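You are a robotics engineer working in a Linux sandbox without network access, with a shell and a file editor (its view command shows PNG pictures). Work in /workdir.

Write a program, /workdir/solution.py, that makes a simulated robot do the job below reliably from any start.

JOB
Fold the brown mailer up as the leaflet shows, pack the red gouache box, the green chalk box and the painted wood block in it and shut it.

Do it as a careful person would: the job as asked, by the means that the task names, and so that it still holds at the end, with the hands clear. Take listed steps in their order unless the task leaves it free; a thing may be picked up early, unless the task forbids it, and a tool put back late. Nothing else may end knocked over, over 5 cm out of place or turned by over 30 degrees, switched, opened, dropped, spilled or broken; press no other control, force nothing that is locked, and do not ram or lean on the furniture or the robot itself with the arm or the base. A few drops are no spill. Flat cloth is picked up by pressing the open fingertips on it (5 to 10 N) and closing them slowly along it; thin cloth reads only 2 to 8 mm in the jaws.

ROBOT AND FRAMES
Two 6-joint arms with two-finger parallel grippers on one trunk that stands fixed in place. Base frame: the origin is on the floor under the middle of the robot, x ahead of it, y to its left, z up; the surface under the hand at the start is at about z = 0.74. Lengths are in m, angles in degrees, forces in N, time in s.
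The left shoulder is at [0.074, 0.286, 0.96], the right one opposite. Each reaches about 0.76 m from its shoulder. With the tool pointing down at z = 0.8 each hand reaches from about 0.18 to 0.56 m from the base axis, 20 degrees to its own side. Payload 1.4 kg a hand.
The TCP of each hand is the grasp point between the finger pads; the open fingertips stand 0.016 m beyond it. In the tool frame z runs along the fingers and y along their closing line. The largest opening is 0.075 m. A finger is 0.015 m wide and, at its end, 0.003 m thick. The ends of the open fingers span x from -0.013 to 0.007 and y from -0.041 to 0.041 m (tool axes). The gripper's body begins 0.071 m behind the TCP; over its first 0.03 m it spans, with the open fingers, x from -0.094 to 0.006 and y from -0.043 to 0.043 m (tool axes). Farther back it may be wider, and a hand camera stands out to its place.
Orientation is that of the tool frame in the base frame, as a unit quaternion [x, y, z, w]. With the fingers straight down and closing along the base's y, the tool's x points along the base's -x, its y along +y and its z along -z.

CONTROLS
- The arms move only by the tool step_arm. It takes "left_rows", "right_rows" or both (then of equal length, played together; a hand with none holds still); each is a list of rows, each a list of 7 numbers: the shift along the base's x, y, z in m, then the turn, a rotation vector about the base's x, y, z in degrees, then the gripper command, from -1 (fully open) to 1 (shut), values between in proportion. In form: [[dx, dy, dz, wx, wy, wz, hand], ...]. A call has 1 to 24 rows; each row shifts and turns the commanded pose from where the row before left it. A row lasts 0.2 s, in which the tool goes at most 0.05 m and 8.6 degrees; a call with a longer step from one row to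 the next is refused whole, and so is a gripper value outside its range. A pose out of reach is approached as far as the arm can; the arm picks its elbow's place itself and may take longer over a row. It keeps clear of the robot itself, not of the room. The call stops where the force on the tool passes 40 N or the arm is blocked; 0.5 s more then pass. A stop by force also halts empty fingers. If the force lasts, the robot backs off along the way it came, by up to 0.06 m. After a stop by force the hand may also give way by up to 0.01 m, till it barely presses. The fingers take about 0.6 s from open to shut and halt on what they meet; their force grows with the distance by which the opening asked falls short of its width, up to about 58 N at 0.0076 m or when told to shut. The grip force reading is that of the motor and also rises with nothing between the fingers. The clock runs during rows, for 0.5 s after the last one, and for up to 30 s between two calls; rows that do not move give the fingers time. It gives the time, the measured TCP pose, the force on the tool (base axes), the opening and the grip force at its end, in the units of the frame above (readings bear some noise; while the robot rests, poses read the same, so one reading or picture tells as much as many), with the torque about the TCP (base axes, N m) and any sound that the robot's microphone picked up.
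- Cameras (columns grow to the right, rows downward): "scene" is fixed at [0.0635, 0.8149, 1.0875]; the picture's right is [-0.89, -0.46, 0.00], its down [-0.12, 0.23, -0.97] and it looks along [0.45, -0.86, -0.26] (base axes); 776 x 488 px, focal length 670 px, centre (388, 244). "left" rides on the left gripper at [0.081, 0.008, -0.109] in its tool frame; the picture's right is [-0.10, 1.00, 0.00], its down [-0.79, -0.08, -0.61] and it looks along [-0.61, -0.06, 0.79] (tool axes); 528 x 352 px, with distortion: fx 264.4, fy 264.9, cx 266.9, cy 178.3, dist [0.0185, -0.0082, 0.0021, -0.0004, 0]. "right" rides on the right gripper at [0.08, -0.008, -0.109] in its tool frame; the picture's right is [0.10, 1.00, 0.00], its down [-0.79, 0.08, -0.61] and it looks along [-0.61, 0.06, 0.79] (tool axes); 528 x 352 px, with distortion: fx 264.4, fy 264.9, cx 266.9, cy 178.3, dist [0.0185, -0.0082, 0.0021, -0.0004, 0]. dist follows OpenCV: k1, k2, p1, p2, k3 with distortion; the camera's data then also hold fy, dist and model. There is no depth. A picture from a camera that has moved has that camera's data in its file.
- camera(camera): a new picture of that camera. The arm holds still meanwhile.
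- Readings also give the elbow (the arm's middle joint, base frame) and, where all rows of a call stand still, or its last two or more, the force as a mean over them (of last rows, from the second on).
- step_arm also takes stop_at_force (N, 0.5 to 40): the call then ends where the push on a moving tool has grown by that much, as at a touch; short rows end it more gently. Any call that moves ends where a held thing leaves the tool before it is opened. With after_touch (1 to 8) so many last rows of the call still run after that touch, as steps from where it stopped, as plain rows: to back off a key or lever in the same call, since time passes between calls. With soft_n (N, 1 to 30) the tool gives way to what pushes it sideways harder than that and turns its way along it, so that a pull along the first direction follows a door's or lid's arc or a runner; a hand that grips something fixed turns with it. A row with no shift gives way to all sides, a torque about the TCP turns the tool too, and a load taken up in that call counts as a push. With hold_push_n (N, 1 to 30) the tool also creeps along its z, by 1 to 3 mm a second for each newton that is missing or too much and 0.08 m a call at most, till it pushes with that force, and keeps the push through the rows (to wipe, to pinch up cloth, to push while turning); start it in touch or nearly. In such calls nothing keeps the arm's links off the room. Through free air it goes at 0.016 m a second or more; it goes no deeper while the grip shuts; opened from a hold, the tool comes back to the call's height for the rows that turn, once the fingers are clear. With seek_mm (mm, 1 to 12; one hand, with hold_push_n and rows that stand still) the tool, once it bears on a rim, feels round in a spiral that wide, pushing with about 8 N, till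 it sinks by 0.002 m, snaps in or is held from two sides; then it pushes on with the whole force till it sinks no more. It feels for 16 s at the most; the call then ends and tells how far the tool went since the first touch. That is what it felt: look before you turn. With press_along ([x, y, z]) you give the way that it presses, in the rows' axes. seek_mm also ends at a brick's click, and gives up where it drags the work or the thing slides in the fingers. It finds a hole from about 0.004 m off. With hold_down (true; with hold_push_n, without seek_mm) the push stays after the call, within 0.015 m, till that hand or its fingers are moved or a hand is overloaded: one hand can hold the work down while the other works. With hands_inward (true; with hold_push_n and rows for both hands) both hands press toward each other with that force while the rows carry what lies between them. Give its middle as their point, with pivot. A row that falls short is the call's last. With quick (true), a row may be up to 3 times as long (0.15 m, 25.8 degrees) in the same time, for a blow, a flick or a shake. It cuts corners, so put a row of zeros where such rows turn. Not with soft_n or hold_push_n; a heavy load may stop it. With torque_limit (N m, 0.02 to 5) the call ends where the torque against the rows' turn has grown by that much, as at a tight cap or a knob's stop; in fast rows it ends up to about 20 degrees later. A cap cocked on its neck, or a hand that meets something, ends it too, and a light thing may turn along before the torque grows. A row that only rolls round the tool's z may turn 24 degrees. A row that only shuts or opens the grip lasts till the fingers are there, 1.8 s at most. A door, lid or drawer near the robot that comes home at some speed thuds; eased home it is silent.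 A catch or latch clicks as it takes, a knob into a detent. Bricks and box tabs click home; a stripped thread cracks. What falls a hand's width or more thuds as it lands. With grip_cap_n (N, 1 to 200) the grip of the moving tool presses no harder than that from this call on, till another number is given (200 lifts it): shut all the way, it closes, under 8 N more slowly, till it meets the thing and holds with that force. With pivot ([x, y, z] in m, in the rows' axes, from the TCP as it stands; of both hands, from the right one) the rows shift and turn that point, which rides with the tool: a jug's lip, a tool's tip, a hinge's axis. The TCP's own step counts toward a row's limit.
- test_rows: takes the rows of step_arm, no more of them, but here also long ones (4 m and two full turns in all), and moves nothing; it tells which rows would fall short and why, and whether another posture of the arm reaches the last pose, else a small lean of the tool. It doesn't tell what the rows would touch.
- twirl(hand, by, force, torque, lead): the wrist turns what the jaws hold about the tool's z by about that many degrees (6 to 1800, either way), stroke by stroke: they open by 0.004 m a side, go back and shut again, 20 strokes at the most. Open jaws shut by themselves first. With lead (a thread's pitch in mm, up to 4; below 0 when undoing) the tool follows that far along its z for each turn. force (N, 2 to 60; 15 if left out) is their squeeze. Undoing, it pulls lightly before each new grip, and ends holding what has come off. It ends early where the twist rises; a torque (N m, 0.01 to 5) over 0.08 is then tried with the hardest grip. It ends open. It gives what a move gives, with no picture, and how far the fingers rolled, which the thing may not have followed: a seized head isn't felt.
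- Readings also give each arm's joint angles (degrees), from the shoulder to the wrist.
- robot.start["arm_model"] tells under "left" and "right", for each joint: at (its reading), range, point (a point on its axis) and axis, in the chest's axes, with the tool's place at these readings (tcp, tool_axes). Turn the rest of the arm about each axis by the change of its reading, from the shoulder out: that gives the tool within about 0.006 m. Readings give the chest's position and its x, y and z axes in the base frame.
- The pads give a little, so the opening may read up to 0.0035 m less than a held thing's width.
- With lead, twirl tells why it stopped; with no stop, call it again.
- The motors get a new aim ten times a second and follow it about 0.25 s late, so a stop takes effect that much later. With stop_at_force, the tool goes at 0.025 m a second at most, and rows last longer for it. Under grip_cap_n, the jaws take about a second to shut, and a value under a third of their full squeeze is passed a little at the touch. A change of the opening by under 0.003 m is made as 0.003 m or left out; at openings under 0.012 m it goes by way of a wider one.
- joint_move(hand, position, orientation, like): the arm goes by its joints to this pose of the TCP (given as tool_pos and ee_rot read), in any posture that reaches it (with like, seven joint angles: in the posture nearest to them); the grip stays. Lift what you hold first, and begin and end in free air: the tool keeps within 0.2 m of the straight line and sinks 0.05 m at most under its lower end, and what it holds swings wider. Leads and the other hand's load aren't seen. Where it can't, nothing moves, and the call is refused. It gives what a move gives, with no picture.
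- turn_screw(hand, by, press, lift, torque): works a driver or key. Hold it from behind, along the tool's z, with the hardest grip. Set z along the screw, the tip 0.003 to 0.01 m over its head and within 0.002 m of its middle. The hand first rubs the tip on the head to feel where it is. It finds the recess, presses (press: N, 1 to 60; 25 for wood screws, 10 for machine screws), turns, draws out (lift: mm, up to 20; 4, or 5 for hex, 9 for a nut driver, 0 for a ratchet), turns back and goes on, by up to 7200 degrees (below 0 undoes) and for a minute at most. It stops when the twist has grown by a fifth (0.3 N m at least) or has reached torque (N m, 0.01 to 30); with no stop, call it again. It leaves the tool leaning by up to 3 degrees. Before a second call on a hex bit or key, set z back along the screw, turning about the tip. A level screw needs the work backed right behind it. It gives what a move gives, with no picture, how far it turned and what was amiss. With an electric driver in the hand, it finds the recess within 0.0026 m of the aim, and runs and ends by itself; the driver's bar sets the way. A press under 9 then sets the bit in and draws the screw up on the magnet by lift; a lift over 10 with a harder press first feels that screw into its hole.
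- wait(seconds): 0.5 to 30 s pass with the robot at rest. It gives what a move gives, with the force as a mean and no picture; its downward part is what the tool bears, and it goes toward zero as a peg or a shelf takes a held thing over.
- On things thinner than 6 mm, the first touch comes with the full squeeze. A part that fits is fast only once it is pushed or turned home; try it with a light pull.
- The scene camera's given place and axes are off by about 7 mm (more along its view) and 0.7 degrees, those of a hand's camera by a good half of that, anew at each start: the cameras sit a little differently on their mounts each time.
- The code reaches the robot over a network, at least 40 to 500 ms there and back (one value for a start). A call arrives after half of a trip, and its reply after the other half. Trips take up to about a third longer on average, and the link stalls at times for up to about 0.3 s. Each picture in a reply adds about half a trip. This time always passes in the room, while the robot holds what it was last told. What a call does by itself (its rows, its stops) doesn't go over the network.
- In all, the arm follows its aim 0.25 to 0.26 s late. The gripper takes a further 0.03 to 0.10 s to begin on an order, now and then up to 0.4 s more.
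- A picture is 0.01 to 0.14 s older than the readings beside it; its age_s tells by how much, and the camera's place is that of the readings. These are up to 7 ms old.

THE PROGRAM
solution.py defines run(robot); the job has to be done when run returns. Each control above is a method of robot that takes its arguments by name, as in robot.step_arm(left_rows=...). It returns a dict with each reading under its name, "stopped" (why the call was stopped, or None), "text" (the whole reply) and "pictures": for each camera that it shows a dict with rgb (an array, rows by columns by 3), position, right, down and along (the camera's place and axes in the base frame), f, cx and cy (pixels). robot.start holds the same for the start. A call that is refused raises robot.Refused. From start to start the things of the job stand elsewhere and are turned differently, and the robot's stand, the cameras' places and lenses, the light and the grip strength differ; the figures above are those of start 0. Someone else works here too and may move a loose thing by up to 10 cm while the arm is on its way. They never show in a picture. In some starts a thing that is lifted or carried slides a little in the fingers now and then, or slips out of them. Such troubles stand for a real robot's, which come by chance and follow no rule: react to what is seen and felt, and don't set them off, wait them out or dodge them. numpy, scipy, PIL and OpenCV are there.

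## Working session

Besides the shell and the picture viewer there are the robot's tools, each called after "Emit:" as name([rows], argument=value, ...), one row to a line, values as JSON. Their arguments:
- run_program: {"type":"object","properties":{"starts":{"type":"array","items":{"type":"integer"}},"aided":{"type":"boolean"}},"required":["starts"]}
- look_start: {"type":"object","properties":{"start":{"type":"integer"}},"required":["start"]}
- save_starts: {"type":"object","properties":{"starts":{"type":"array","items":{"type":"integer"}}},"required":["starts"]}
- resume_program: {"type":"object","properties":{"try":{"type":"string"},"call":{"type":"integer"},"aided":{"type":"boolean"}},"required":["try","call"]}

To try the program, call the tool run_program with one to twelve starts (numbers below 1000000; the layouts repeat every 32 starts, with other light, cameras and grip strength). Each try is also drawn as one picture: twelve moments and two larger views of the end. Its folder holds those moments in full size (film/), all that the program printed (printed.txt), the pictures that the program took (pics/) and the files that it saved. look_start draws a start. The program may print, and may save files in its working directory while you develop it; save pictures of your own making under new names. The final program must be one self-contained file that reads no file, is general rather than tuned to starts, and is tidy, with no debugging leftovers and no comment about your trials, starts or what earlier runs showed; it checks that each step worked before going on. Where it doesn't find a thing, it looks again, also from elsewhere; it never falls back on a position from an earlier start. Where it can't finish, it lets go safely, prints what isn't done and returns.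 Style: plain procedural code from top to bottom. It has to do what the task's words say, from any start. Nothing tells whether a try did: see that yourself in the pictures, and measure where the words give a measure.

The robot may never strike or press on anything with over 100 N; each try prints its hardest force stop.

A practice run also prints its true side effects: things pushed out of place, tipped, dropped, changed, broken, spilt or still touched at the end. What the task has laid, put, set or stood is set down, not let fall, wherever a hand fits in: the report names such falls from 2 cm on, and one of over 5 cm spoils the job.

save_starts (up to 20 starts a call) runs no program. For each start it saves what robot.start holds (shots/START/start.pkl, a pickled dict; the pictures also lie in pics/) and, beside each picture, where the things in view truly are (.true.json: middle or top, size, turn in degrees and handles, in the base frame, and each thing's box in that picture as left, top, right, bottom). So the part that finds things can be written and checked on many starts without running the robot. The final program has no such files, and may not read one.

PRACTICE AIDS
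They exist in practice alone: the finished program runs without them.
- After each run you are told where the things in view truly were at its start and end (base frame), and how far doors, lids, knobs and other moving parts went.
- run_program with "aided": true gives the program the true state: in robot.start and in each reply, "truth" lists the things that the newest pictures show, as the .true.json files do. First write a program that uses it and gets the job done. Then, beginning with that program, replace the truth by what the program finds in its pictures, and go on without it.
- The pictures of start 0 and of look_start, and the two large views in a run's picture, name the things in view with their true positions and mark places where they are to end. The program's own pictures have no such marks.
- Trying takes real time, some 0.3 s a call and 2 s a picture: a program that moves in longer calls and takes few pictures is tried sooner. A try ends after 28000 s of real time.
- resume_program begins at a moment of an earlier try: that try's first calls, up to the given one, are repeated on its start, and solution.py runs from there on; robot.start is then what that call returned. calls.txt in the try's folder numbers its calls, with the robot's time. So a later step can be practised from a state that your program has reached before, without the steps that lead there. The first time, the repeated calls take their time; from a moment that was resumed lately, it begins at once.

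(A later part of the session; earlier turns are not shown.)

```bash
cd /workdir; sed -n 400,680p steps.py
```

```text
        state['box'] = first + t * change
        keys.append(at_front_wall(hand, 48, 0))
    move(hand, *keys, dict(rows=2))
    release_front_wall(hand)
    note('centred', hand)
    return look_at_box(loose, views)


def hold(hand, ahead, out, lean, pitch=0, spin=0, force=15, over=110):
    k = lambda up, **more: key(hand, ahead, out, up, lean, pitch, spin, **more)
    return [k(over), k(25), k(12, rows=2), k(CARD, step=3), k(CARD, push=(0, 0, -force), rows=3)]


def trailing(hand):
    """How far the fingertips are from their aim: ahead, out, up."""
    return (read_tip(hand)[0] - state[hand]['aim']['at']) @ rot_z(wrap(state['box'][2], 90)) * [1, hand, 1]


def lift_edge(hand, ahead, hinge, length, pitch=0, top=68):
    """Presses a finger's pad against the edge of a flat flap and takes it up, so that it stays off the table. If the edge slips off, takes it anew."""
    edge = hinge + length
    k = lambda out, up, lean=10, **more: key(hand, ahead, out, up + 6 * sin(pitch), lean, pitch, gap=60, finger=1, **more)

    def arc(a, force=12, **pace):
        return k(hinge + length * cos(a), length * sin(a) + floor, 10 - min(a, 26), push=(0, -force * cos(a), -force * sin(a) / 2), **pace)

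    for down in (10, 11, 12):
        move(hand, k(edge + 16, 45), k(edge + 16, 20), k(edge + 16, 7, rows=2), k(edge + 16, 0, step=3), k(edge + 16, 0, push=(0, 0, -down), rows=4),
             k(edge, 0, push=(0, -6, -down), step=3), k(edge, 0, push=(0, -12, 1 - down), rows=4))
        note('press', hand)
        at_edge, floor = trailing(hand)[1] > -16, min(trailing(hand)[2], 0)
        if at_edge:
            move(hand, arc(1, rows=6), arc(14, rows=8), arc(28, rows=4))
        if trailing(hand)[1] > -20:
            move(hand, *[arc(a, np.interp(a, [28, 60], [12, 8])) for a in range(32, top + 1, 4)])
        note('top', hand)
        slipped = at_edge and trailing(hand)[1] < -7.5
        move(hand, dict(push=np.zeros(3), rows=3), k(edge + 16, 50, rows=4))
        if not slipped:
            return


def settle(hand):
    """Leans harder by as much as the fingertips trail their aim."""
    aim = state[hand]['aim']
    move(hand, dict(push=aim['push'] + np.clip((aim['at'] - read_tip(hand)[0]) * [0.3, 0.3, 0.5], -4, 4), rows=2))


def look_at_walls():
    return look_at_box(['front', 'back'], [(-70, 190, 190, 15, 15, -50)], {state['lid_hand']: 100})


def start_front_wall():
    """Lifts the front wall's edge off the table, so that a finger can get under it later."""
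    hand = state['lid_hand']
    if 'front' in state['folds'] and look_at_walls()[0] > 12:
        return True
    state['folds']['front'] = 25
    move_both({hand: hold(hand, 10, 10, 42, force=20), -hand: [key(-hand, 25, 150, 120, 8, gap=60)]})
    lift_edge(-hand, 25, 56.5, 68.5)
    move(hand, *rise(hand, 60))


def on_wall(hand, angle, lean, reach=52, **more):
    """Shut fingertips on the outside of the front or back wall as it stands at this angle."""
    return key(hand, 20, 56.5 + reach * cos(angle) + 3 * sin(angle), 1.5 + reach * sin(angle) - 3 * cos(angle), lean, **more)


def overfold_wall(hand, first, leans):
    """Folds a wall far past upright, as it springs back by about two fifths."""
    lean = lambda angle: np.interp(angle, [40, 95], leans)
    move(hand, *[on_wall(hand, a, lean(a), push=np.interp(a, [30, 140], [0, 4]) * np.array([0, -sin(a), cos(a)])) for a in np.linspace(first, 142, 13)])
    pause(5)
    note('dwelt', hand)
    move(hand, *[on_wall(hand, a, leans[1]) for a in np.linspace(142, 70, 8)[1:]])


def pull_lid_up(hand):
    """Takes the tuck and pulls the lid and the back wall up with it, so that they stay off the table."""
    def holding_tuck(back, slope, gap=0, beyond=0, pull=2, **pace):
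        out, up = 56.5 + 178.8 * cos(back) + (44 + beyond) * cos(slope), 1.5 + 178.8 * sin(back) + (44 + beyond) * sin(slope)
        return key(hand, 0, out, up, 90 - slope, 20, gap=gap, push=(0, pull * cos(back), pull * sin(back)), **pace)

    move_both({hand: [key(hand, 0, 320, 90, 10)], -hand: [key(-hand, 0, 130, 100, 20)]})
    move(-hand, *hold(-hand, -20, -165, 38, force=20, over=80))
    lift_edge(hand, 0, 235.3, 63.7)
    move(-hand, *rise(-hand, 40), *hold(-hand, 0, 25, 55, force=18, over=70))
    move(hand, holding_tuck(0, 42, 70, 61, 0), holding_tuck(0, 42, 70, 4, 0, step=12), holding_tuck(0, 42, 10, pull=0, rows=6))
    shut(hand, 25)
    note('pinch', hand)
    need(pinching(hand, 1), 'the fingers missed the tuck')
    move(hand, *[holding_tuck(*shape) for shape in np.linspace((0, 42), (85, 72), 17)[1:]])
    note('up', hand)
    pause(2)
    move(hand, *[holding_tuck(*shape, pull=1) for shape in np.linspace((85, 72), (45, 52), 7)[1:]], holding_tuck(45, 52, 40, pull=0, rows=4), holding_tuck(45, 52, 40, 45, 0))
    note('let go', hand)


def fold_back_wall():
    hand = state['lid_hand']
    angle = state['folds'].get('back', 0) > 10 and look_at_walls()[1]
    if angle > 62:
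        return True
    state['folds'].update(back=81, tuck=8)
    if angle < 10:
        pull_lid_up(hand)
    else:
        move(-hand, *hold(-hand, 0, 25, 55, force=18, over=90))
    move(hand, key(hand, 10, 325, 150, 45), key(hand, 10, 310, 36, 60), key(hand, 10, 200, 24, 62), on_wall(hand, 35, 62, step=12))
    note('under', hand)
    overfold_wall(hand, 45, (62, 40))
    move(hand, key(hand, 10, 190, 60, 40), key(hand, 0, 280, 120, 30))
    move(-hand, key(-hand, 0, 25, CARD + 3, 55, rows=3), key(-hand, 0, 120, 70, 55))
    note('free', hand)


def over_lid(hand):
    """The way of the hand on the lid's side over the standing lid to the middle of the box."""
    return [key(hand, 0, 240, 270, 25, 35), key(hand, 0, 0, 275, 10, 38), key(hand, 0, -25, 200, 0, 30)]


def fold_front_wall():
    hand = -state['lid_hand']
    if state['folds']['front'] > 62 and look_at_walls()[0] > 62:
        return True
    state['folds']['front'] = 81
    move(hand, key(hand, 20, 240, 90, 40))
    move(-hand, *over_lid(-hand), key(-hand, -20, -20, 40, 0, 30), *hold(-hand, -20, 20, 0, 30, over=30))
    note('hold', -hand)
    move(hand, key(hand, 20, 150, 60, 45), key(hand, 20, 145, 25, 45), key(hand, 20, 140, 8, 45), on_wall(hand, 10, 45, 58, rows=2))
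    overfold_wall(hand, 25, (48, 48))
    move(hand, key(hand, 10, 130, 110, 30), key(hand, 0, 260, 130, 30))
    move(-hand, *rise(-hand, 30), key(-hand, -20, -20, 60, 0, 30), *over_lid(-hand)[::-1])
    note('free', hand)


def turn_box():
    """Takes the front wall and turns the box so that the lid is at the far side."""
    hand = state['lid_hand']
    if abs(wrap(state['box'][2] + 90)) < 45:
        check_box(['front', 'back'])
        return True
    grip = lambda up, gap, out=-58, **more: key(hand, -35, out, up, 0, 20, gap=gap, **more)
    move_both({hand: over_lid(hand), -hand: [key(-hand, 0, 330, 150, 20)]})
    move(hand, grip(110, 0, -20), grip(110, 70, -52), grip(42, 70, -52), grip(42, 10, -56, rows=5))
    shut(hand, 25)
    note('grip', hand)
    need(pinching(hand, 1), 'the fingers missed the front wall')
    first, aim = state['box'], state[hand]['aim']
    change = way_to_place()
    middle = np.r_[first[:2], 0]
    move(hand, *[dict(at=middle + np.r_[t * change[:2], 0] + rot_z(t * change[2]) @ (aim['at'] - middle), rot=rot_z(t * change[2]) @ aim['rot'])
                 for t in np.linspace(0, 1, 21)[1:]])
    state['box'] = first + change
    move(hand, dict(gap=40, rows=4), *rise(hand, 130))
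    note('turned', hand)


def on_ear(end, angle, wall, up, reach=38):
    """A point just outside the ear of the back wall (end 1) or of the front wall (end -1): ahead, out, up."""
    inward = reach * sin(angle) - 4 * cos(angle)
    return end * (56.5 + up * cos(wall) - inward * sin(wall)), 87.4 + reach * cos(angle) + 4 * sin(angle), 1.5 + up * sin(wall) + inward * cos(wall)


def sweep_back_ear(hand):
    """The push stays low, where it folds the ear sooner than its wall."""
    def sweeping(a):
        tip = on_ear(1, a, np.interp(a, [90, 168], [80, 60]), np.interp(a, [30, 80, 115, 150], [21, 28, 28, 23]), np.interp(a, [20, 60, 100, 140], [30, 23, 23, 35]))
        return key(hand, *tip, np.interp(a, [70, 130], [58, 46]), np.interp(a, [20, 120], [-6, 35]), np.interp(a, [60, 130], [0, 35]))

    move(hand, key(hand, 20, 220, 80, 50, 10), key(hand, 92, 190, 35, 58, 0), key(hand, 90, 120, 23, 58, -3, step=15))
    for part in np.split(np.linspace(0, 160, 24), 6):
        move(hand, *map(sweeping, part))
        note('sweep', hand)
    settle(hand)
    pause(3)
    note('dwelt', hand)
    move(hand, *map(sweeping, (145, 130, 110, 90)), key(hand, 5, 150, 55, 50, 25, 10))
    note('free', hand)


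def erect_back_wall(hand):
    """A fingertip behind the lid's wing brings the back wall up again."""
    on_wing = lambda angle, out=115, **more: key(hand, 60 + 120 * cos(angle), out, 120 * sin(angle), 58, 12, **more)
    move(hand, key(hand, 40, 230, 100, 50, 10), on_wing(40, 190), *map(on_wing, range(40, 93, 4)), dict(rows=3))
    move(hand, on_wing(68, step=8), on_wing(68, 200), aside(hand))
    state['folds']['back'] = 79
    note('erect', hand)


def pinch_front_ear(hand):
    """One finger sweeps the ear round, then both pinch it against the wall."""
    def far_finger(ahead, out, up, gap, pitch=0, spin=-90, **more):
        return key(hand, ahead, out, up, 49, pitch, spin, gap, finger=1, **more)

    sweeping = lambda a, *pose, **pace: far_finger(*on_ear(-1, a, 82, 24, np.interp(a, [30, 70], [41, 33])), *pose, **pace)
    move(hand, far_finger(0, 190, 70, 0, 0), far_finger(-65, 165, 35, 0, 5, -100), far_finger(-85, 150, 28, 0, 10, -112), far_finger(-85, 131, 26, 0, 15, -112, step=15),
         *[sweeping(a, 0, 20, -112) for a in np.linspace(0, 56, 8)])
    note('sweep', hand)
    move(hand, sweeping(56, 0))
    note('turn', hand)
    move(hand, sweeping(56, 60, rows=10))
    note('open', hand)
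    for part in np.split(np.linspace(62, 115, 9), 3):
        move(hand, *[sweeping(a, 60) for a in part])
        note('sweep', hand)
    move(hand, far_finger(-32, 60, 22, 40, rows=4), far_finger(-51, 56, 22, 10, rows=5), dict(rows=6))
    note('over', hand)
    move(hand, far_finger(-25, 70, 22, 50, rows=5), far_finger(-22, 100, 22, 54, rows=3), far_finger(-22, 150, 70, 54))
    note('free', hand)


def sweep_ears(hand):
    """The other hand holds the base down while this one folds the ears that still stand out."""
    folds, front, back = state['folds'], ('front ear', -hand), ('back ear', -hand)
    inside = lambda ahead, up, out=52, **more: key(-hand, ahead, out, up, 10, 30, -25, **more)
    move_both({-hand: [inside(-30, 105), *hold(-hand, 3, 52, 10, 30, -25, over=60)], hand: [key(hand, -20, 190, 120, 30, 20)]})
    note('hold', -hand)
    if folds['back'] < 73:
        erect_back_wall(hand)
    if folds.get(back, 0) <= EAR_FOLDED:
        folds[back] = 86
        sweep_back_ear(hand)
    if folds.get(front, 0) <= EAR_FOLDED:
        folds[front] = 86
        pinch_front_ear(hand)
    erect_back_wall(hand)
    move(-hand, inside(3, 10, rows=2), inside(0, 60), inside(-30, 105, 60), aside(-hand))


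def fold_ears(hand):
    ears = [('front ear', -hand), ('back ear', -hand)]
    if ears[1] in state['folds'] and min(check_box(['front', 'back', *ears])[2:]) > EAR_FOLDED:
        return True
    sweep_ears(hand)


def bearing(hand, ahead, top, gap, pitch=47, force=0, drag=0, out=87.4, share=1, lean=0, **more):
    """Fingers astride a side of the box; ahead, out and top are the place of the palm's edge."""
    return key(hand, *([ahead, out, top] - tool_axes(hand, lean, pitch) @ PALM * [1, hand, 1]), lean, pitch,
               gap=gap, push=(drag, 0, -force), contact=share * PALM, **more)


def hold_astride(hand, force):
    k = lambda up, **more: key(hand, 0, 84, up, 3, 30, gap=50, **more)
    return [key(hand, -25, 87, 105, 3, 32, gap=50), k(65), k(25), k(12, rows=2), k(CARD, step=3), k(CARD, push=(0, 0, -force), rows=3)]


def draw_ears_down(hand):
    """Stands both walls upright: the palm drags the front ear along, then the fingers draw the back ear down."""
    move(hand, dict(push=np.zeros(3), rows=2), bearing(hand, -61, 86, 34, 42), bearing(hand, -61, 82, 28, 53), bearing(hand, -61, 73, 28, 53, step=3),
         bearing(hand, -61, 73, 28, 53, 3, rows=2))
    move(hand, bearing(hand, -46, 70, 28, 53, 4, 1, step=4))
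    note('drag', hand)
    move(hand, bearing(hand, -46, 70, 0, 53, 4, rows=3), dict(rows=4), grip_cap_n=14)
    move(hand, bearing(hand, -46, 69, 0, 41, 16, share=0.6, rows=6), dict(rows=2))
    note('stroke', hand)


def astride(hand, outer, inner, ahead=0, pitch=32, **more):
    """outer, inner: the tips of the two fingers at a side wall, as out and up."""
    (out, up), (across, higher) = np.add(outer, inner) / 2, np.subtract(inner, outer)
    return key(hand, ahead, out, up, np.degrees(np.arctan2(higher, -across)), pitch, gap=np.hypot(across, higher), **more)


def scoop_side(hand):
    scooping = lambda angle: key(hand, -10, 90.7 + 108 * cos(angle), 1.5 + 108 * sin(angle), 48, 15 + angle / 6, gap=np.clip(angle - 35, 0, 52), finger=-1)
    move(hand, key(hand, -10, 275, 45, 48, 15), key(hand, -10, 270, 25, 48, 15, rows=4), key(hand, -10, 252, 8, 48, 15, rows=4), dict(scooping(3), step=12),
         *map(scooping, range(10, 86, 5)), astride(hand, (99, 58), (62, 102), rows=3))
    note('in', hand)


def gather_side(hand):
    """Takes up a side that has been rolled before and has sprung half open."""
    move(hand, astride(hand, (215, 90), (170, 140), -10, 25), astride(hand, (175, 25), (140, 90), -10, 25, step=15), astride(hand, (130, 40), (95, 105), -5, 28, step=8),
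         astride(hand, (99, 52), (60, 105), step=8))
    note('gather', hand)


def press_crest(hand):
    """The palm bears on the crest of the rolled side while the fingers knead it, till the tabs click into their slots."""
```

```bash
cd /workdir; sed -n 680,940p steps.py
```

```text
    """The palm bears on the crest of the rolled side while the fingers knead it, till the tabs click into their slots."""
    crest = lambda top, gap, force=0, out=87, **more: bearing(hand, -40, top + relief, gap, 47, force, out=out, **more)
    relief = 0
    move(hand, astride(hand, (95, 36), (66, 36), 28, 47, rows=3), crest(82, 24, out=84, rows=3), crest(76, 24, 5, 84, rows=3), crest(75, 24, 12, 86, rows=2), grip_cap_n=50)
    # squeeze, then for each stroke: top, gap, force, out, lean, rows
    kneading = [(50, (75, 0, 14, 89, 0, 4)), (4, (74, 0, 14, 90, 0, 3), (72, 0, 28, 92, 0, 4), (72, 0, 28, 88, -7, 5)), (50, (72, 18, 28, 92, 0, 4)),
                (50, (72, 0, 24, 87, -3, 4)), (12, (72, 0, 28, 82, -8, 5)), (50, (72, 20, 24, 78, -7, 6))]
    for squeeze, *strokes in 3 * kneading:
        move(hand, *[crest(*shape, lean=lean, rows=rows) for *shape, lean, rows in strokes], dict(rows=2 if squeeze == 50 else 3), grip_cap_n=squeeze)
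        note('crest', hand)
        if state['clicks'] or read_gap(hand) < 2 * CARD:
            return
        relief += max(0, reading(hand, 'contact_force')[2] - 29)


def leave_side(hand):
    move(hand, dict(push=np.zeros(3), gap=max(26, state[hand]['aim']['gap']), rows=5), key(hand, 5, 87.3, 70, 0, 40, gap=32), key(hand, -25, 87.3, 105, 0, 35, gap=32), aside(hand))


def fold_side(hand):
    """First lifts the side's edge off the table, so that a finger can get under it. Then rolls the side over the ears and locks it."""
    outer, top, inner = [(name, -hand) for name in ('outer', 'top', 'inner')]
    clicked = state['folds'].get(top) == 90
    check_box([outer, inner] if inner in state['folds'] else ['front', 'back'], hand=-hand)
    folds = state['folds']
    wall, rolled = folds.get(outer, 0), folds.get(inner, 0)
    if clicked and wall > 75:
        folds.update({outer: 90, inner: 90})
        return True
    if wall < 25 and folds.get(top):       # a wall that stays down is held by ears that stick out
        folds.update({top: 0, ('front ear', -hand): 60, ('back ear', -hand): 60})
        return sweep_ears(hand)
    flat = wall < 25 and 76 * sin(wall) + 70 * sin(wall + rolled) < 16
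    move_both({-hand: hold_astride(-hand, 20 if flat else 15), hand: [key(hand, -15, 220, 120, 15, 20, gap=60)]})
    note('hold', -hand)
    if flat:
        folds.update({outer: 0, inner: 15})
        lift_edge(hand, -10, 165, 72.5, 25, 76)
        leave_side(-hand)
        return False
    (gather_side if wall >= 25 else scoop_side)(hand)
    folds.update({outer: 50, top: 30, inner: 73})
    state['clicks'] = 0
    move(hand, astride(hand, (99, 52), (48, 86), 5, 35, rows=3))
    note('level', hand)
    if folds.get(('top', hand)) != 90:
        draw_ears_down(-hand)
    move(hand, astride(hand, (99, 48), (46, 62), 15, 40, rows=3), astride(hand, (98, 42), (50, 46), 26, 46, rows=3))
    note('rolled', hand)
    if np.linalg.norm(trailing(hand)) < 18:
        press_crest(hand)
    leave_side(hand)
    leave_side(-hand)
    note('left', 2)
    if state['clicks']:
        folds.update(dict.fromkeys([outer, top, inner, 'front', 'back', ('front ear', -hand), ('back ear', -hand)], 90))


def look_into_box(hand, item, floor):
    """Tells whether the item lies in the box, on the others or beside them."""
    move(hand, key(hand, -30, 60, 170, 15, 10, -80, OPEN))
    picture = take_picture(hand)
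    score, pose = max((search_item(item, picture, state['box'], 55, level) for level in (floor, CARD)), key=lambda match: match[0])
    note('inbox', hand); state['boxed'](item, score, pose, picture)
    move(hand, aside(hand))
    return score > 0.55 and all(abs((pose - state['box'])[:2] @ rot_z(state['box'][2])[:2, :2]) < [65, 40])


def box_in_place(hand):
    pose, _, agreeing = fit_mailer([take_picture(hand)], state['box'], state['folds'])
    note('still %d %s' % (agreeing, pose - state['box']))
    return agreeing > 40 and np.hypot(*(pose - state['box'])[:2]) < 18


def pack(item, floor):
    """Lays the item in the middle of the box, on what lies there already. The other hand's camera watches the box meanwhile."""
    check_box([], [(-70, 150, 170, 10, 15, -50)])
    if item in state['packed'] and any(look_into_box(hand, item, floor) for hand in HANDS):
        return True
    hand, pitch = pick_up(item)
    if pitch == PACKING_PITCH:
        carrying = lambda ahead, out, up, **pace: key(hand, ahead, out, up, 0, PACKING_PITCH, **pace)
        way = [carrying(-25, 190, 35, step=25), carrying(-25, 165, 97), carrying(-25, 0, 97, step=25), carrying(0, 0, 92)]
        move_both({hand: [dict(rot=way[0]['rot']), *way], -hand: [key(-hand, -70, 200, 190, 15, 15, -50)]})
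        note('carry', hand)
        if not holding(hand, item) or box_in_place(-hand):
            state['packed'].add(item)
            if holding(hand, item):
                move(hand, carrying(0, 0, floor + 22, step=15), carrying(0, 0, floor + 5, step=3), dict(rows=2))
                note('down', hand)
            move(hand, dict(gap=ITEMS[item][1] + 24), dict(rows=2), key(hand, -5, 0, 100, 0, PACKING_PITCH, gap=OPEN), aside(hand))
            return False
        move(hand, *way[::-1])
    put_aside(item, hand, pitch)


def on_lid(lid, tuck, reach, off):
    """Ahead and up of a point off the outside of the tuck (reach from its crease) or of the lid (reach below 0)."""
    slope = lid + tuck * (reach > 0)
    return np.array([56.5 - 109.6 * sin(lid) - reach * sin(slope) + off * cos(slope), 70.7 + 109.6 * cos(lid) + reach * cos(slope) + off * sin(slope)])


def look_at_lid(*loose):
    return check_box(list(loose), [(-10, 230, 210, 15, 0, -85, OPEN), (-70, 230, 210, 15, 15, -50, OPEN)])


def fold_tuck(hand):
    """The other hand reaches over the flat wing and pinches the edge of the lid, while a fingertip sweeps the tuck round."""
    def sweeping(tuck, out=45, force=0):
        ahead, up = on_lid(0, tuck, reach, 7.5)
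        return key(hand, ahead, out, up, 70, np.interp(tuck, [0, 70], [26, 10]), -90, push=(-force * cos(tuck), 0, -force * sin(tuck)), tilt=np.interp(tuck, [0, 140], [-45, 20]))

    if look_at_lid('tuck')[0] > 55:
        return True
    state['folds']['tuck'] = 70
    reach = state.get('tuck reach', 43)
    force = 160 / reach
    at_lid = lambda out, gap, **more: key(-hand, 55, out, 125 + (out - 68) / 3, 72, 3, -90, gap, **more)
    move(-hand, key(-hand, 20, 210, 150, 50, 15, -55, 60), at_lid(170, 66), at_lid(68, 66, step=20), at_lid(68, 10, rows=6))
    shut(-hand, 25)
    note('clamp', -hand)
    need(pinching(-hand, 1), 'the fingers missed the lid')
    move(hand, key(hand, 40, 190, 190, 55, 15, -50), sweeping(-30, 130), sweeping(-30), *[sweeping(a, force=np.interp(a, [0, 40], [0, force])) for a in np.linspace(-20, 125, 17)])
    note('swept', hand)
    lag = trailing(hand)[2]
    state['tuck reach'] = np.clip(reach + 5 * np.sign(lag), 30, 53)       # a fingertip that ran ahead slipped off the edge, one that lags stuck near the crease
    move(hand, sweeping(125, force=force + np.clip((lag - 5) / 5, 0, 3)), dict(rows=5))
    note('dwelt', hand)
    move(hand, *map(sweeping, np.linspace(120, 45, 6)), sweeping(45, 130))
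    move(-hand, at_lid(68, 50, rows=4), at_lid(170, 50))
    note('free', hand)


def at_wing(hand, angle, gap, reach=42, **more):
    """The nearer fingertip on the outside of the wing as it stands at this angle."""
    return key(hand, 55 - reach * sin(angle) + 3 * cos(angle), 79.7 + reach * cos(angle) + 2 * sin(angle), 112, 76, 3, -90, gap, finger=-1, **more)


def fold_wing(hand):
    """The other hand holds the front wall. One finger sweeps the wing round, then both pinch it against the lid."""
    wing = 'wing', -hand
    if wing in state['folds'] and look_at_lid(wing)[0] > 60:
        return True
    state['folds'][wing] = 95
    move(hand, key(hand, 20, 220, 160, 50, 15, -55))
    grip_front_wall(-hand)
    move(hand, at_wing(hand, -25, 0, 105), at_wing(hand, -50, 0, 55),
         *[at_wing(hand, a, np.interp(a, [45, 85, 125], [0, 66, 58])) for a in np.linspace(-35, 45, 9)])
    note('sweep', hand)
    move(hand, *[at_wing(hand, a, np.interp(a, [45, 85, 125], [0, 66, 58])) for a in np.linspace(55, 125, 8)])
    note('sweep', hand)
    move(hand, at_wing(hand, 168, 13, 27, rows=7))
    shut(hand, 10)
    pause(1)
    note('pinch', hand)
    move(hand, at_wing(hand, 125, 58, rows=6), at_wing(hand, 85, 62, rows=4), key(hand, 20, 170, 130, 70, 8, -80, 60), key(hand, -20, 230, 150, 40, 15, -55))
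    release_front_wall(-hand)
    note('left', 2)


def around_tuck(hand, lid, tuck, reach, above=0, squeeze=0, press=0, stiffen=0, **pace):
    """One fingertip on the lid and one on the tuck, this far from their crease. press pushes them on, stiffen pushes along the lid."""
    tilt = lid + tuck / 2 - 90
    outward = np.array([-sin(tilt), cos(tilt)])
    on_top, on_tuck = on_lid(lid, tuck, -reach, 1.5), on_lid(lid, tuck, reach, 1.5)
    ahead, up = (on_top + on_tuck) / 2 + (6 + above) * outward
    force = stiffen * np.array([sin(lid), -cos(lid)]) - press * outward
    return key(hand, ahead, 52, up, 70, 7, -90, min(np.linalg.norm(on_top - on_tuck) + above - squeeze, OPEN), push=(force[0], 0, force[1]), tilt=tilt, **pace)


def on_top_of_lid(hand, lid, tilt=8, gap=OPEN, force=0, **pace):
    ahead, up = on_lid(lid, 0, -35, 1.5) + 6 * np.array([-sin(tilt), cos(tilt)])
    return key(hand, ahead, 52, up, 70, 7, -90, gap, finger=1, push=(-force * cos(lid), 0, -force * sin(lid)), tilt=tilt, **pace)


def lid_in_grip(hand, lid):
    """The lid's angle, as told by the place and the opening of the fingers around the tuck's crease."""
    ahead, _, up = (read_tip(hand)[0] - place(hand, 56.5, 0, 70.7)) @ rot_z(wrap(state['box'][2], 90))
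    tilt, beyond = lid + TUCK_STOP / 2 - 90, read_gap(hand) / 2 * np.tan(np.radians(TUCK_STOP / 2)) - 8.7
    return np.degrees(np.arctan2(beyond * sin(tilt) - ahead, up + beyond * cos(tilt)))


def lead_tuck_in(hand, first):
    """Pinches the tuck against the wings and lowers the lid till the tuck's edge is behind the front wall. If it lands on the wall, takes it anew."""
    around = lambda *shape, **pace: around_tuck(hand, *shape, **pace)
    move(hand, key(hand, 40 - first, 170, 220, 55, 15, -50, 60), around(first, 72, 42, 45))
    for harder in (0, 1, 2):
        start, caught = np.array([first + 2, 72, 42, 0, 0, 0, 0]), np.array([first / 2 + 24, TUCK_STOP, 40, 0, 5 + 3 * harder, 1.7, 2.5 + harder])
        over_wall = caught + [22 - first / 2, 0, -5, 0, 0, 0, -1.2]
        move(hand, around(first, 72, 42, 8, step=12), around(*start, rows=2),
             *[around(*shape) for shape in start + np.minimum(np.outer(np.linspace(0.1, 1, 10), [1, 1, 1, 1, 1, 2, 2]), 1) * (caught - start)], grip_cap_n=10)
        note('V', hand)
        move(hand, *[around(*shape) for shape in np.linspace(caught, over_wall, 8)[1:]], grip_cap_n=10)
        note('L46', hand)
        move(hand, *[around(lid, *over_wall[1:]) for lid in range(48, 71, 2)], grip_cap_n=10)
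        note('L70 %.0f' % lid_in_grip(hand, 70), hand)
        if lid_in_grip(hand, 70) > 64:
            return
        first = 28
        move(hand, around(40, *over_wall[1:5], rows=6), around(first, 80, 40, 8, rows=6))
    raise Trouble('the tuck did not pass the front wall')


def shut_lid(hand):
    lid = look_at_lid('lid', 'tuck')[0]
    if lid > 78:
        return True
    on_top = lambda *pose, **more: on_top_of_lid(hand, *pose, **more)
    if lid < 42:
        state['folds'].update(lid=30, tuck=65)
        lead_tuck_in(hand, max(lid, 0))
        move(hand, on_top(71, 24, 41, 4, rows=3), on_top(73, 8, 52, 4.5, rows=4), on_top(76, 6, 64, 4.5, rows=3), grip_cap_n=10)
        note('open', hand)
    else:
        move(hand, key(hand, -30, 170, 190, 50, 15, -50, OPEN), on_top(lid - 15), on_top(76, force=3, step=6))
    state['folds'].update(lid=90, tuck=90)
    move(hand, *[on_top(lid, force=5) for lid in range(78, 91, 3)], on_top(91, force=9, rows=3))
    note('down', hand)
    pause(8)
    move(hand, on_top(90, rows=3), on_top(84, rows=4), on_top(70, rows=3), key(hand, -30, 170, 130, 50, 15, -50))
    note('free', hand)


def jobs():
    floors = CARD + np.cumsum([0] + [height for _, _, height, _ in ITEMS.values()])
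    return [('finding the mailer', survey), ('making room on the table', clear_work_area), ('turning the blank', turn_blank),
            ("lifting the front wall's edge", start_front_wall), ('folding the back wall', fold_back_wall), ('folding the front wall', fold_front_wall),
            ('turning the box', turn_box),
            *[('folding the %s ears' % HANDS[hand], fold_ears, hand) for hand in HANDS],
            *[('locking the %s side' % HANDS[hand], fold_side, hand) for hand in HANDS],
            *[('packing the ' + item, pack, item, floor) for item, floor in zip(ITEMS, floors)],
            ('folding the tuck', fold_tuck, 1),
            *[('folding the %s wing' % HANDS[hand], fold_wing, hand) for hand in HANDS],
            ('shutting the lid', shut_lid, -1)]


def persist(step, *arguments):
    """A step looks first, does what is still missing and tells whether it found its work done. If it keeps failing, an item may have got in its way."""
    for attempt in range(10):
        try:
            if attempt == 5 and 'work area' in state and not state['packed']:
                withdraw()
                clear_work_area(30)
            if step(*arguments):
                return True
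        except (Trouble, state['robot'].Refused) as trouble:
            print('Trying again:', trouble)
            withdraw()
    return False


def run(robot):
    state.update(robot=robot, reply=robot.start)
    for hand in HANDS:
        start_arm(hand)
    left = jobs()
    while left and persist(*left[0][1:]):
        print('Done:', left.pop(0)[0])
    withdraw()
    if left:
        print('Not done:', ', '.join(what for what, *_ in left))
```

```bash
cd /workdir; cat head.txt motion.py
```

```text
"""Folds the mailer as its leaflet shows, packs the three items in it and shuts it.

Lengths are in mm, angles in degrees and forces in N. The file has three parts: moving the soft arms,
finding the mailer and the items in the hand cameras' pictures, and the steps of the job.
"""
import itertools
import re

import cv2
import numpy as np
from scipy.ndimage import map_coordinates
from scipy.optimize import least_squares
from scipy.spatial.transform import Rotation
import itertools
import re
import numpy as np
from scipy.spatial.transform import Rotation

HANDS = {1: 'left', -1: 'right'}       # a hand is named by the sign of y on its side
TABLE = 740.0
FINGER_TIP = 16.0
OPEN = 75.0
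LIMITS = np.array([[-148, 173], [-88, 118], [2, 175], [-88, 88], [2, 178], [-118, 118.0]])
STIFFNESS = np.array([80, 80, 80, 10, 10, 10.0])
FRICTION_LAG = np.array([0.42, 0, 1.12, 1.45, 1.25, 1.1])       # degrees; the shoulder's grows with the arm's reach
FLANGE = np.array([[0, 0, 1.0], [0, 1, 0], [-1, 0, 0]])
PALM = np.array([6, 0, -87.0])
DOWN = np.diag([-1.0, 1, -1])
state = {}


def note(tag, hand=None): pass


class Trouble(Exception):
    pass


def sin(angle):
    return np.sin(np.radians(angle))


def cos(angle):
    return np.cos(np.radians(angle))


def rot_x(angle):
    c, s = cos(angle), sin(angle)
    return np.array([[1, 0, 0], [0, c, -s], [0, s, c]])


def rot_y(angle):
    c, s = cos(angle), sin(angle)
    return np.array([[c, 0, s], [0, 1, 0], [-s, 0, c]])


def rot_z(angle):
    c, s = cos(angle), sin(angle)
    return np.array([[c, -s, 0], [s, c, 0], [0, 0, 1]])


def turn_vector(rot):
    return Rotation.from_matrix(rot).as_rotvec(degrees=True)


def turn_matrix(vector):
    return Rotation.from_rotvec(vector, degrees=True).as_matrix()


def wrap(angle, period=360):
    return (angle + period / 2) % period - period / 2


def forward(hand, q):
    rot = rot_z(-hand * q[0])
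    pos = np.array([60, 300 * hand, 960.0]) + rot @ [20, 0, 0]
    rot = rot @ rot_y(q[1])
    pos = pos + rot @ [0, 0, 264]
    rot = rot @ rot_y(q[2] - 90)
    pos = pos + rot @ [245, 0, 60]
    rot = rot @ rot_y(q[3])
    pos = pos + rot @ [74, 0, 0]
    rot = rot @ rot_z(hand * (q[4] - 90)) @ rot_x(-hand * q[5])
    return pos + rot @ [166.3, 0, -44], rot @ FLANGE


def room_in_joints(q):
    return min((q - LIMITS[:, 0]).min(), (LIMITS[:, 1] - q).min())


def inverse(hand, pos, rot):
    wrist = pos - 166.3 * rot[:, 2] - 44 * rot[:, 0] - [60, 300 * hand, 960]
    azimuth = np.degrees(np.arctan2(wrist[1], wrist[0]))
    m = rot_z(-azimuth) @ rot @ FLANGE.T
    pitch, yaw, roll = np.degrees([np.arctan2(-m[2, 0], m[0, 0]), np.arcsin(m[1, 0]), np.arctan2(-m[1, 2], m[1, 1])])
    out, up = np.hypot(wrist[0], wrist[1]) - 20 - 74 * cos(pitch), wrist[2] + 74 * sin(pitch)
    span, forearm = np.hypot(out, up), np.hypot(245, 60)
    rise = np.arctan2(up, out) + np.arccos(min(1, (264 ** 2 + span ** 2 - forearm ** 2) / (528 * span)))
    dip = np.degrees(np.arctan2(60, 245) - np.arctan2(up - 264 * np.sin(rise), out - 264 * np.cos(rise)))
    rise = np.degrees(rise)
    q = np.array([-hand * azimuth, 90 - rise, dip + rise, pitch - dip, 90 + hand * yaw, -hand * roll])
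    return q, min(room_in_joints(q), 264 + forearm - span)


def tip_of(hand, q):
    pos, rot = forward(hand, q)
    return pos + FINGER_TIP * rot[:, 2], rot


def reading(hand, name):
    return np.array(state['reply'][HANDS[hand] + '_' + name])


def read_pose(hand):
    return 1000 * reading(hand, 'tool_pos'), Rotation.from_quat(reading(hand, 'ee_rot')).as_matrix()


def read_joints(hand):
    return inverse(hand, *read_pose(hand))[0]


def true_tip(hand, q):
    at, rot = tip_of(hand, q + state[hand]['offsets'])
    return at + state[hand]['shift'], rot


def read_tip(hand):
    return true_tip(hand, read_joints(hand))


def read_gap(hand):
    return 1000 * float(reading(hand, 'finger_gap'))


def start_from_readings(hand):
    arm = state[hand]
    at, rot = read_tip(hand)
    gap = arm['aim']['gap'] if 'aim' in arm else read_gap(hand)
    arm.update(command=(*read_pose(hand), gap), joints=read_joints(hand), heading=np.zeros(6))
    arm['aim'] = dict(at=at, rot=rot, gap=gap, push=np.zeros(3), contact=np.zeros(3))


def path(hand, keys):
    points = [state[hand]['aim']]
    for key in keys:
        first = points[-1]
        last = {name: np.asarray(key.get(name, first[name]), float) for name in first}
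        turn = turn_vector(last['rot'] @ first['rot'].T)
        rows = int(np.ceil(max(np.linalg.norm(last['at'] - first['at']) / key.get('step', 35), np.linalg.norm(turn) / 7,
                               abs(last['gap'] - first['gap']) / 25, key.get('rows', 1))))
        for t in np.arange(1, rows + 1) / rows:
            point = {name: first[name] + t * (last[name] - first[name]) for name in ('at', 'gap', 'push', 'contact')}
            points.append(dict(point, rot=turn_matrix(t * turn) @ first['rot']))
    return points[1:]


def joints_for(hand, at, rot):
    """Joint angles that put the fingertips at a place. Where a joint's range ends, the tool is tilted a little."""
    outward = (at - [60, 300 * hand, 0]) * [1, 1, 0]
    outward /= np.linalg.norm(outward)
    for axis, tilt in itertools.product([np.cross(outward, [0, 0, 1]), np.array([0, 0, 1]), outward], sorted(range(-15, 16), key=abs)):
        tilted = turn_matrix(tilt * axis) @ rot
        q, margin = inverse(hand, at - FINGER_TIP * tilted[:, 2], tilted)
        margin = min(margin, room_in_joints(q - state[hand]['offsets']) - 2)
        if margin > 0:
            state['margin'] = min(state.get('margin', 99), margin - abs(tilt))
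            return q
    raise Trouble('a place is out of reach of the %s arm' % HANDS[hand])


def command_for(hand, point):
    arm = state[hand]
    q = joints_for(hand, point['at'] - arm['shift'], point['rot'])
    contacts = np.array([at + rot @ point['contact'] for at, rot in (tip_of(hand, q + 0.01 * axis) for axis in np.eye(7, 6))])
    levers = (contacts[:6] - contacts[6]) / np.radians(0.01) / 1000
    q = q - arm['offsets']
    arm['heading'] = np.clip(arm['heading'] + (q - arm['joints']) / 0.25, -1, 1)
    arm['joints'], arm['aim'] = q, point
    reach = np.linalg.norm((point['at'] - 126 * point['rot'][:, 2])[:2] - [60, 300 * hand])
    lead = (FRICTION_LAG + [0, (reach - 50) / 210, 0, 0, 0, 0]) * arm['heading'] + np.degrees(levers @ point['push'] / STIFFNESS)
    return forward(hand, np.clip(q + lead, *(LIMITS + [0.3, -0.3]).T))


def step_between(first, last):
    return np.r_[(last[0] - first[0]) / 1000, turn_vector(last[1] @ first[1].T), np.clip(1 - 2 * last[2] / OPEN, -1, 1)]


def in_reach(hand, *points):
    """Asks the robot whether the hand keeps clear of its body through these places, even if it comes a little nearer."""
    arm = state[hand]
    try:
        joints = [joints_for(hand, point['at'] - arm['shift'] - [8, 0, 0], point['rot']) - arm['offsets'] for point in points]
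        poses = [arm['command']] + [(*forward(hand, q), OPEN) for q in joints]
        rows = [step_between(*pair).tolist() for pair in zip(poses, poses[1:])]
        return 'fall short' not in state['robot'].test_rows(**{HANDS[hand] + '_rows': rows})['text']
    except (Trouble, state['robot'].Refused):
        return False


def rows_through(poses):
    """Rows that take each hand through its commanded poses, and for each row the number of the pose that it heads for."""
    rows, targets = {hand: [] for hand in poses}, []
    for i in range(1, max(map(len, poses.values()))):
        steps = {hand: step_between(own[min(i - 1, len(own) - 1)], own[min(i, len(own) - 1)]) for hand, own in poses.items()}
        parts = int(max(max(np.linalg.norm(step[:3]) / 0.049, np.linalg.norm(step[3:6]) / 8.5) for step in steps.values())) + 1
        targets += [i] * parts
        for hand, step in steps.items():
            rows[hand] += [np.r_[step[:6] / parts, step[6]].tolist()] * parts
    return rows, targets


def play(poses, options):
    """Gives the number of the pose at which the robot stopped, or None."""
    rows, targets = rows_through(poses)
    for first in range(0, len(targets), 24):
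        reply = state['robot'].step_arm(**{HANDS[hand] + '_rows': rows[hand][first:first + 24] for hand in rows}, **options)
        state['reply'] = reply
        state['clicks'] = state.get('clicks', 0) + reply['text'].count('click')
        if reply['stopped'] or 'out of reach' in reply['text']:
            row = re.search(r'row (\d+)', reply['text'])
            return targets[first + (int(row[1]) - 1 if row else 0)]


def between(first, last, count):
    turn = turn_vector(last[1] @ first[1].T)
    return [(first[0] + t * (last[0] - first[0]), turn_matrix(t * turn) @ first[1], last[2]) for t in np.linspace(0, 1, count + 1)]


def move_both(keys, **options):
    """A cap on the grip slows the fingers, so it is lifted unless they hold something.
    After a stop the robot takes its measured poses as commanded ones, so both hands go on from there."""
    if not any(state[hand]['aim']['gap'] == 0 and read_gap(hand) > 1.5 for hand in keys):
        options.setdefault('grip_cap_n', 200)
    poses = {hand: [state[hand]['command']] + [(*command_for(hand, point), point['gap']) for point in path(hand, keys[hand])] for hand in keys}
    for hand in keys:
        state[hand]['command'] = poses[hand][-1]
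    for attempt in range(4):
        stop = play(poses, options)
        if stop is None:
            return
        reason = state['reply']['text'].split('\n')[-1] if state['reply']['stopped'] else 'out of reach'
        note('STOP ' + reason[:70])
        state['adrift'] = True
        if not state['reply']['stopped'] or (attempt and 'left the tool' not in reason):
            break
        rest = {hand: poses.get(hand, [])[stop:] or [state[hand]['command']] for hand in HANDS}
        poses = {hand: between(read_pose(hand), rest[hand][0], 4) + rest[hand][1:] for hand in HANDS}
    for hand in HANDS:
        start_from_readings(hand)
    raise Trouble('a move was cut short: ' + reason)


def regain_command():
    """After a stop the commanded poses are known only roughly. In free air, a move by the joints sets them anew."""
    if state.pop('adrift', False):
        for hand in HANDS:
            pos, rot, _ = state[hand]['command']
            try:
                state['reply'] = state['robot'].joint_move(hand=HANDS[hand], position=(pos / 1000).tolist(), orientation=Rotation.from_matrix(rot).as_quat().tolist(),
                                                           like=reading(hand, 'joint angles').tolist())
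            except state['robot'].Refused:
                state['adrift'] = True
            note('regain', hand)


def move(hand, *keys, **options):
    move_both({hand: keys}, **options)


def shut(hand, force):
    move(hand, dict(gap=0), dict(rows=3), grip_cap_n=force)


def pause(seconds):
    state['reply'] = state['robot'].wait(seconds=seconds)
```

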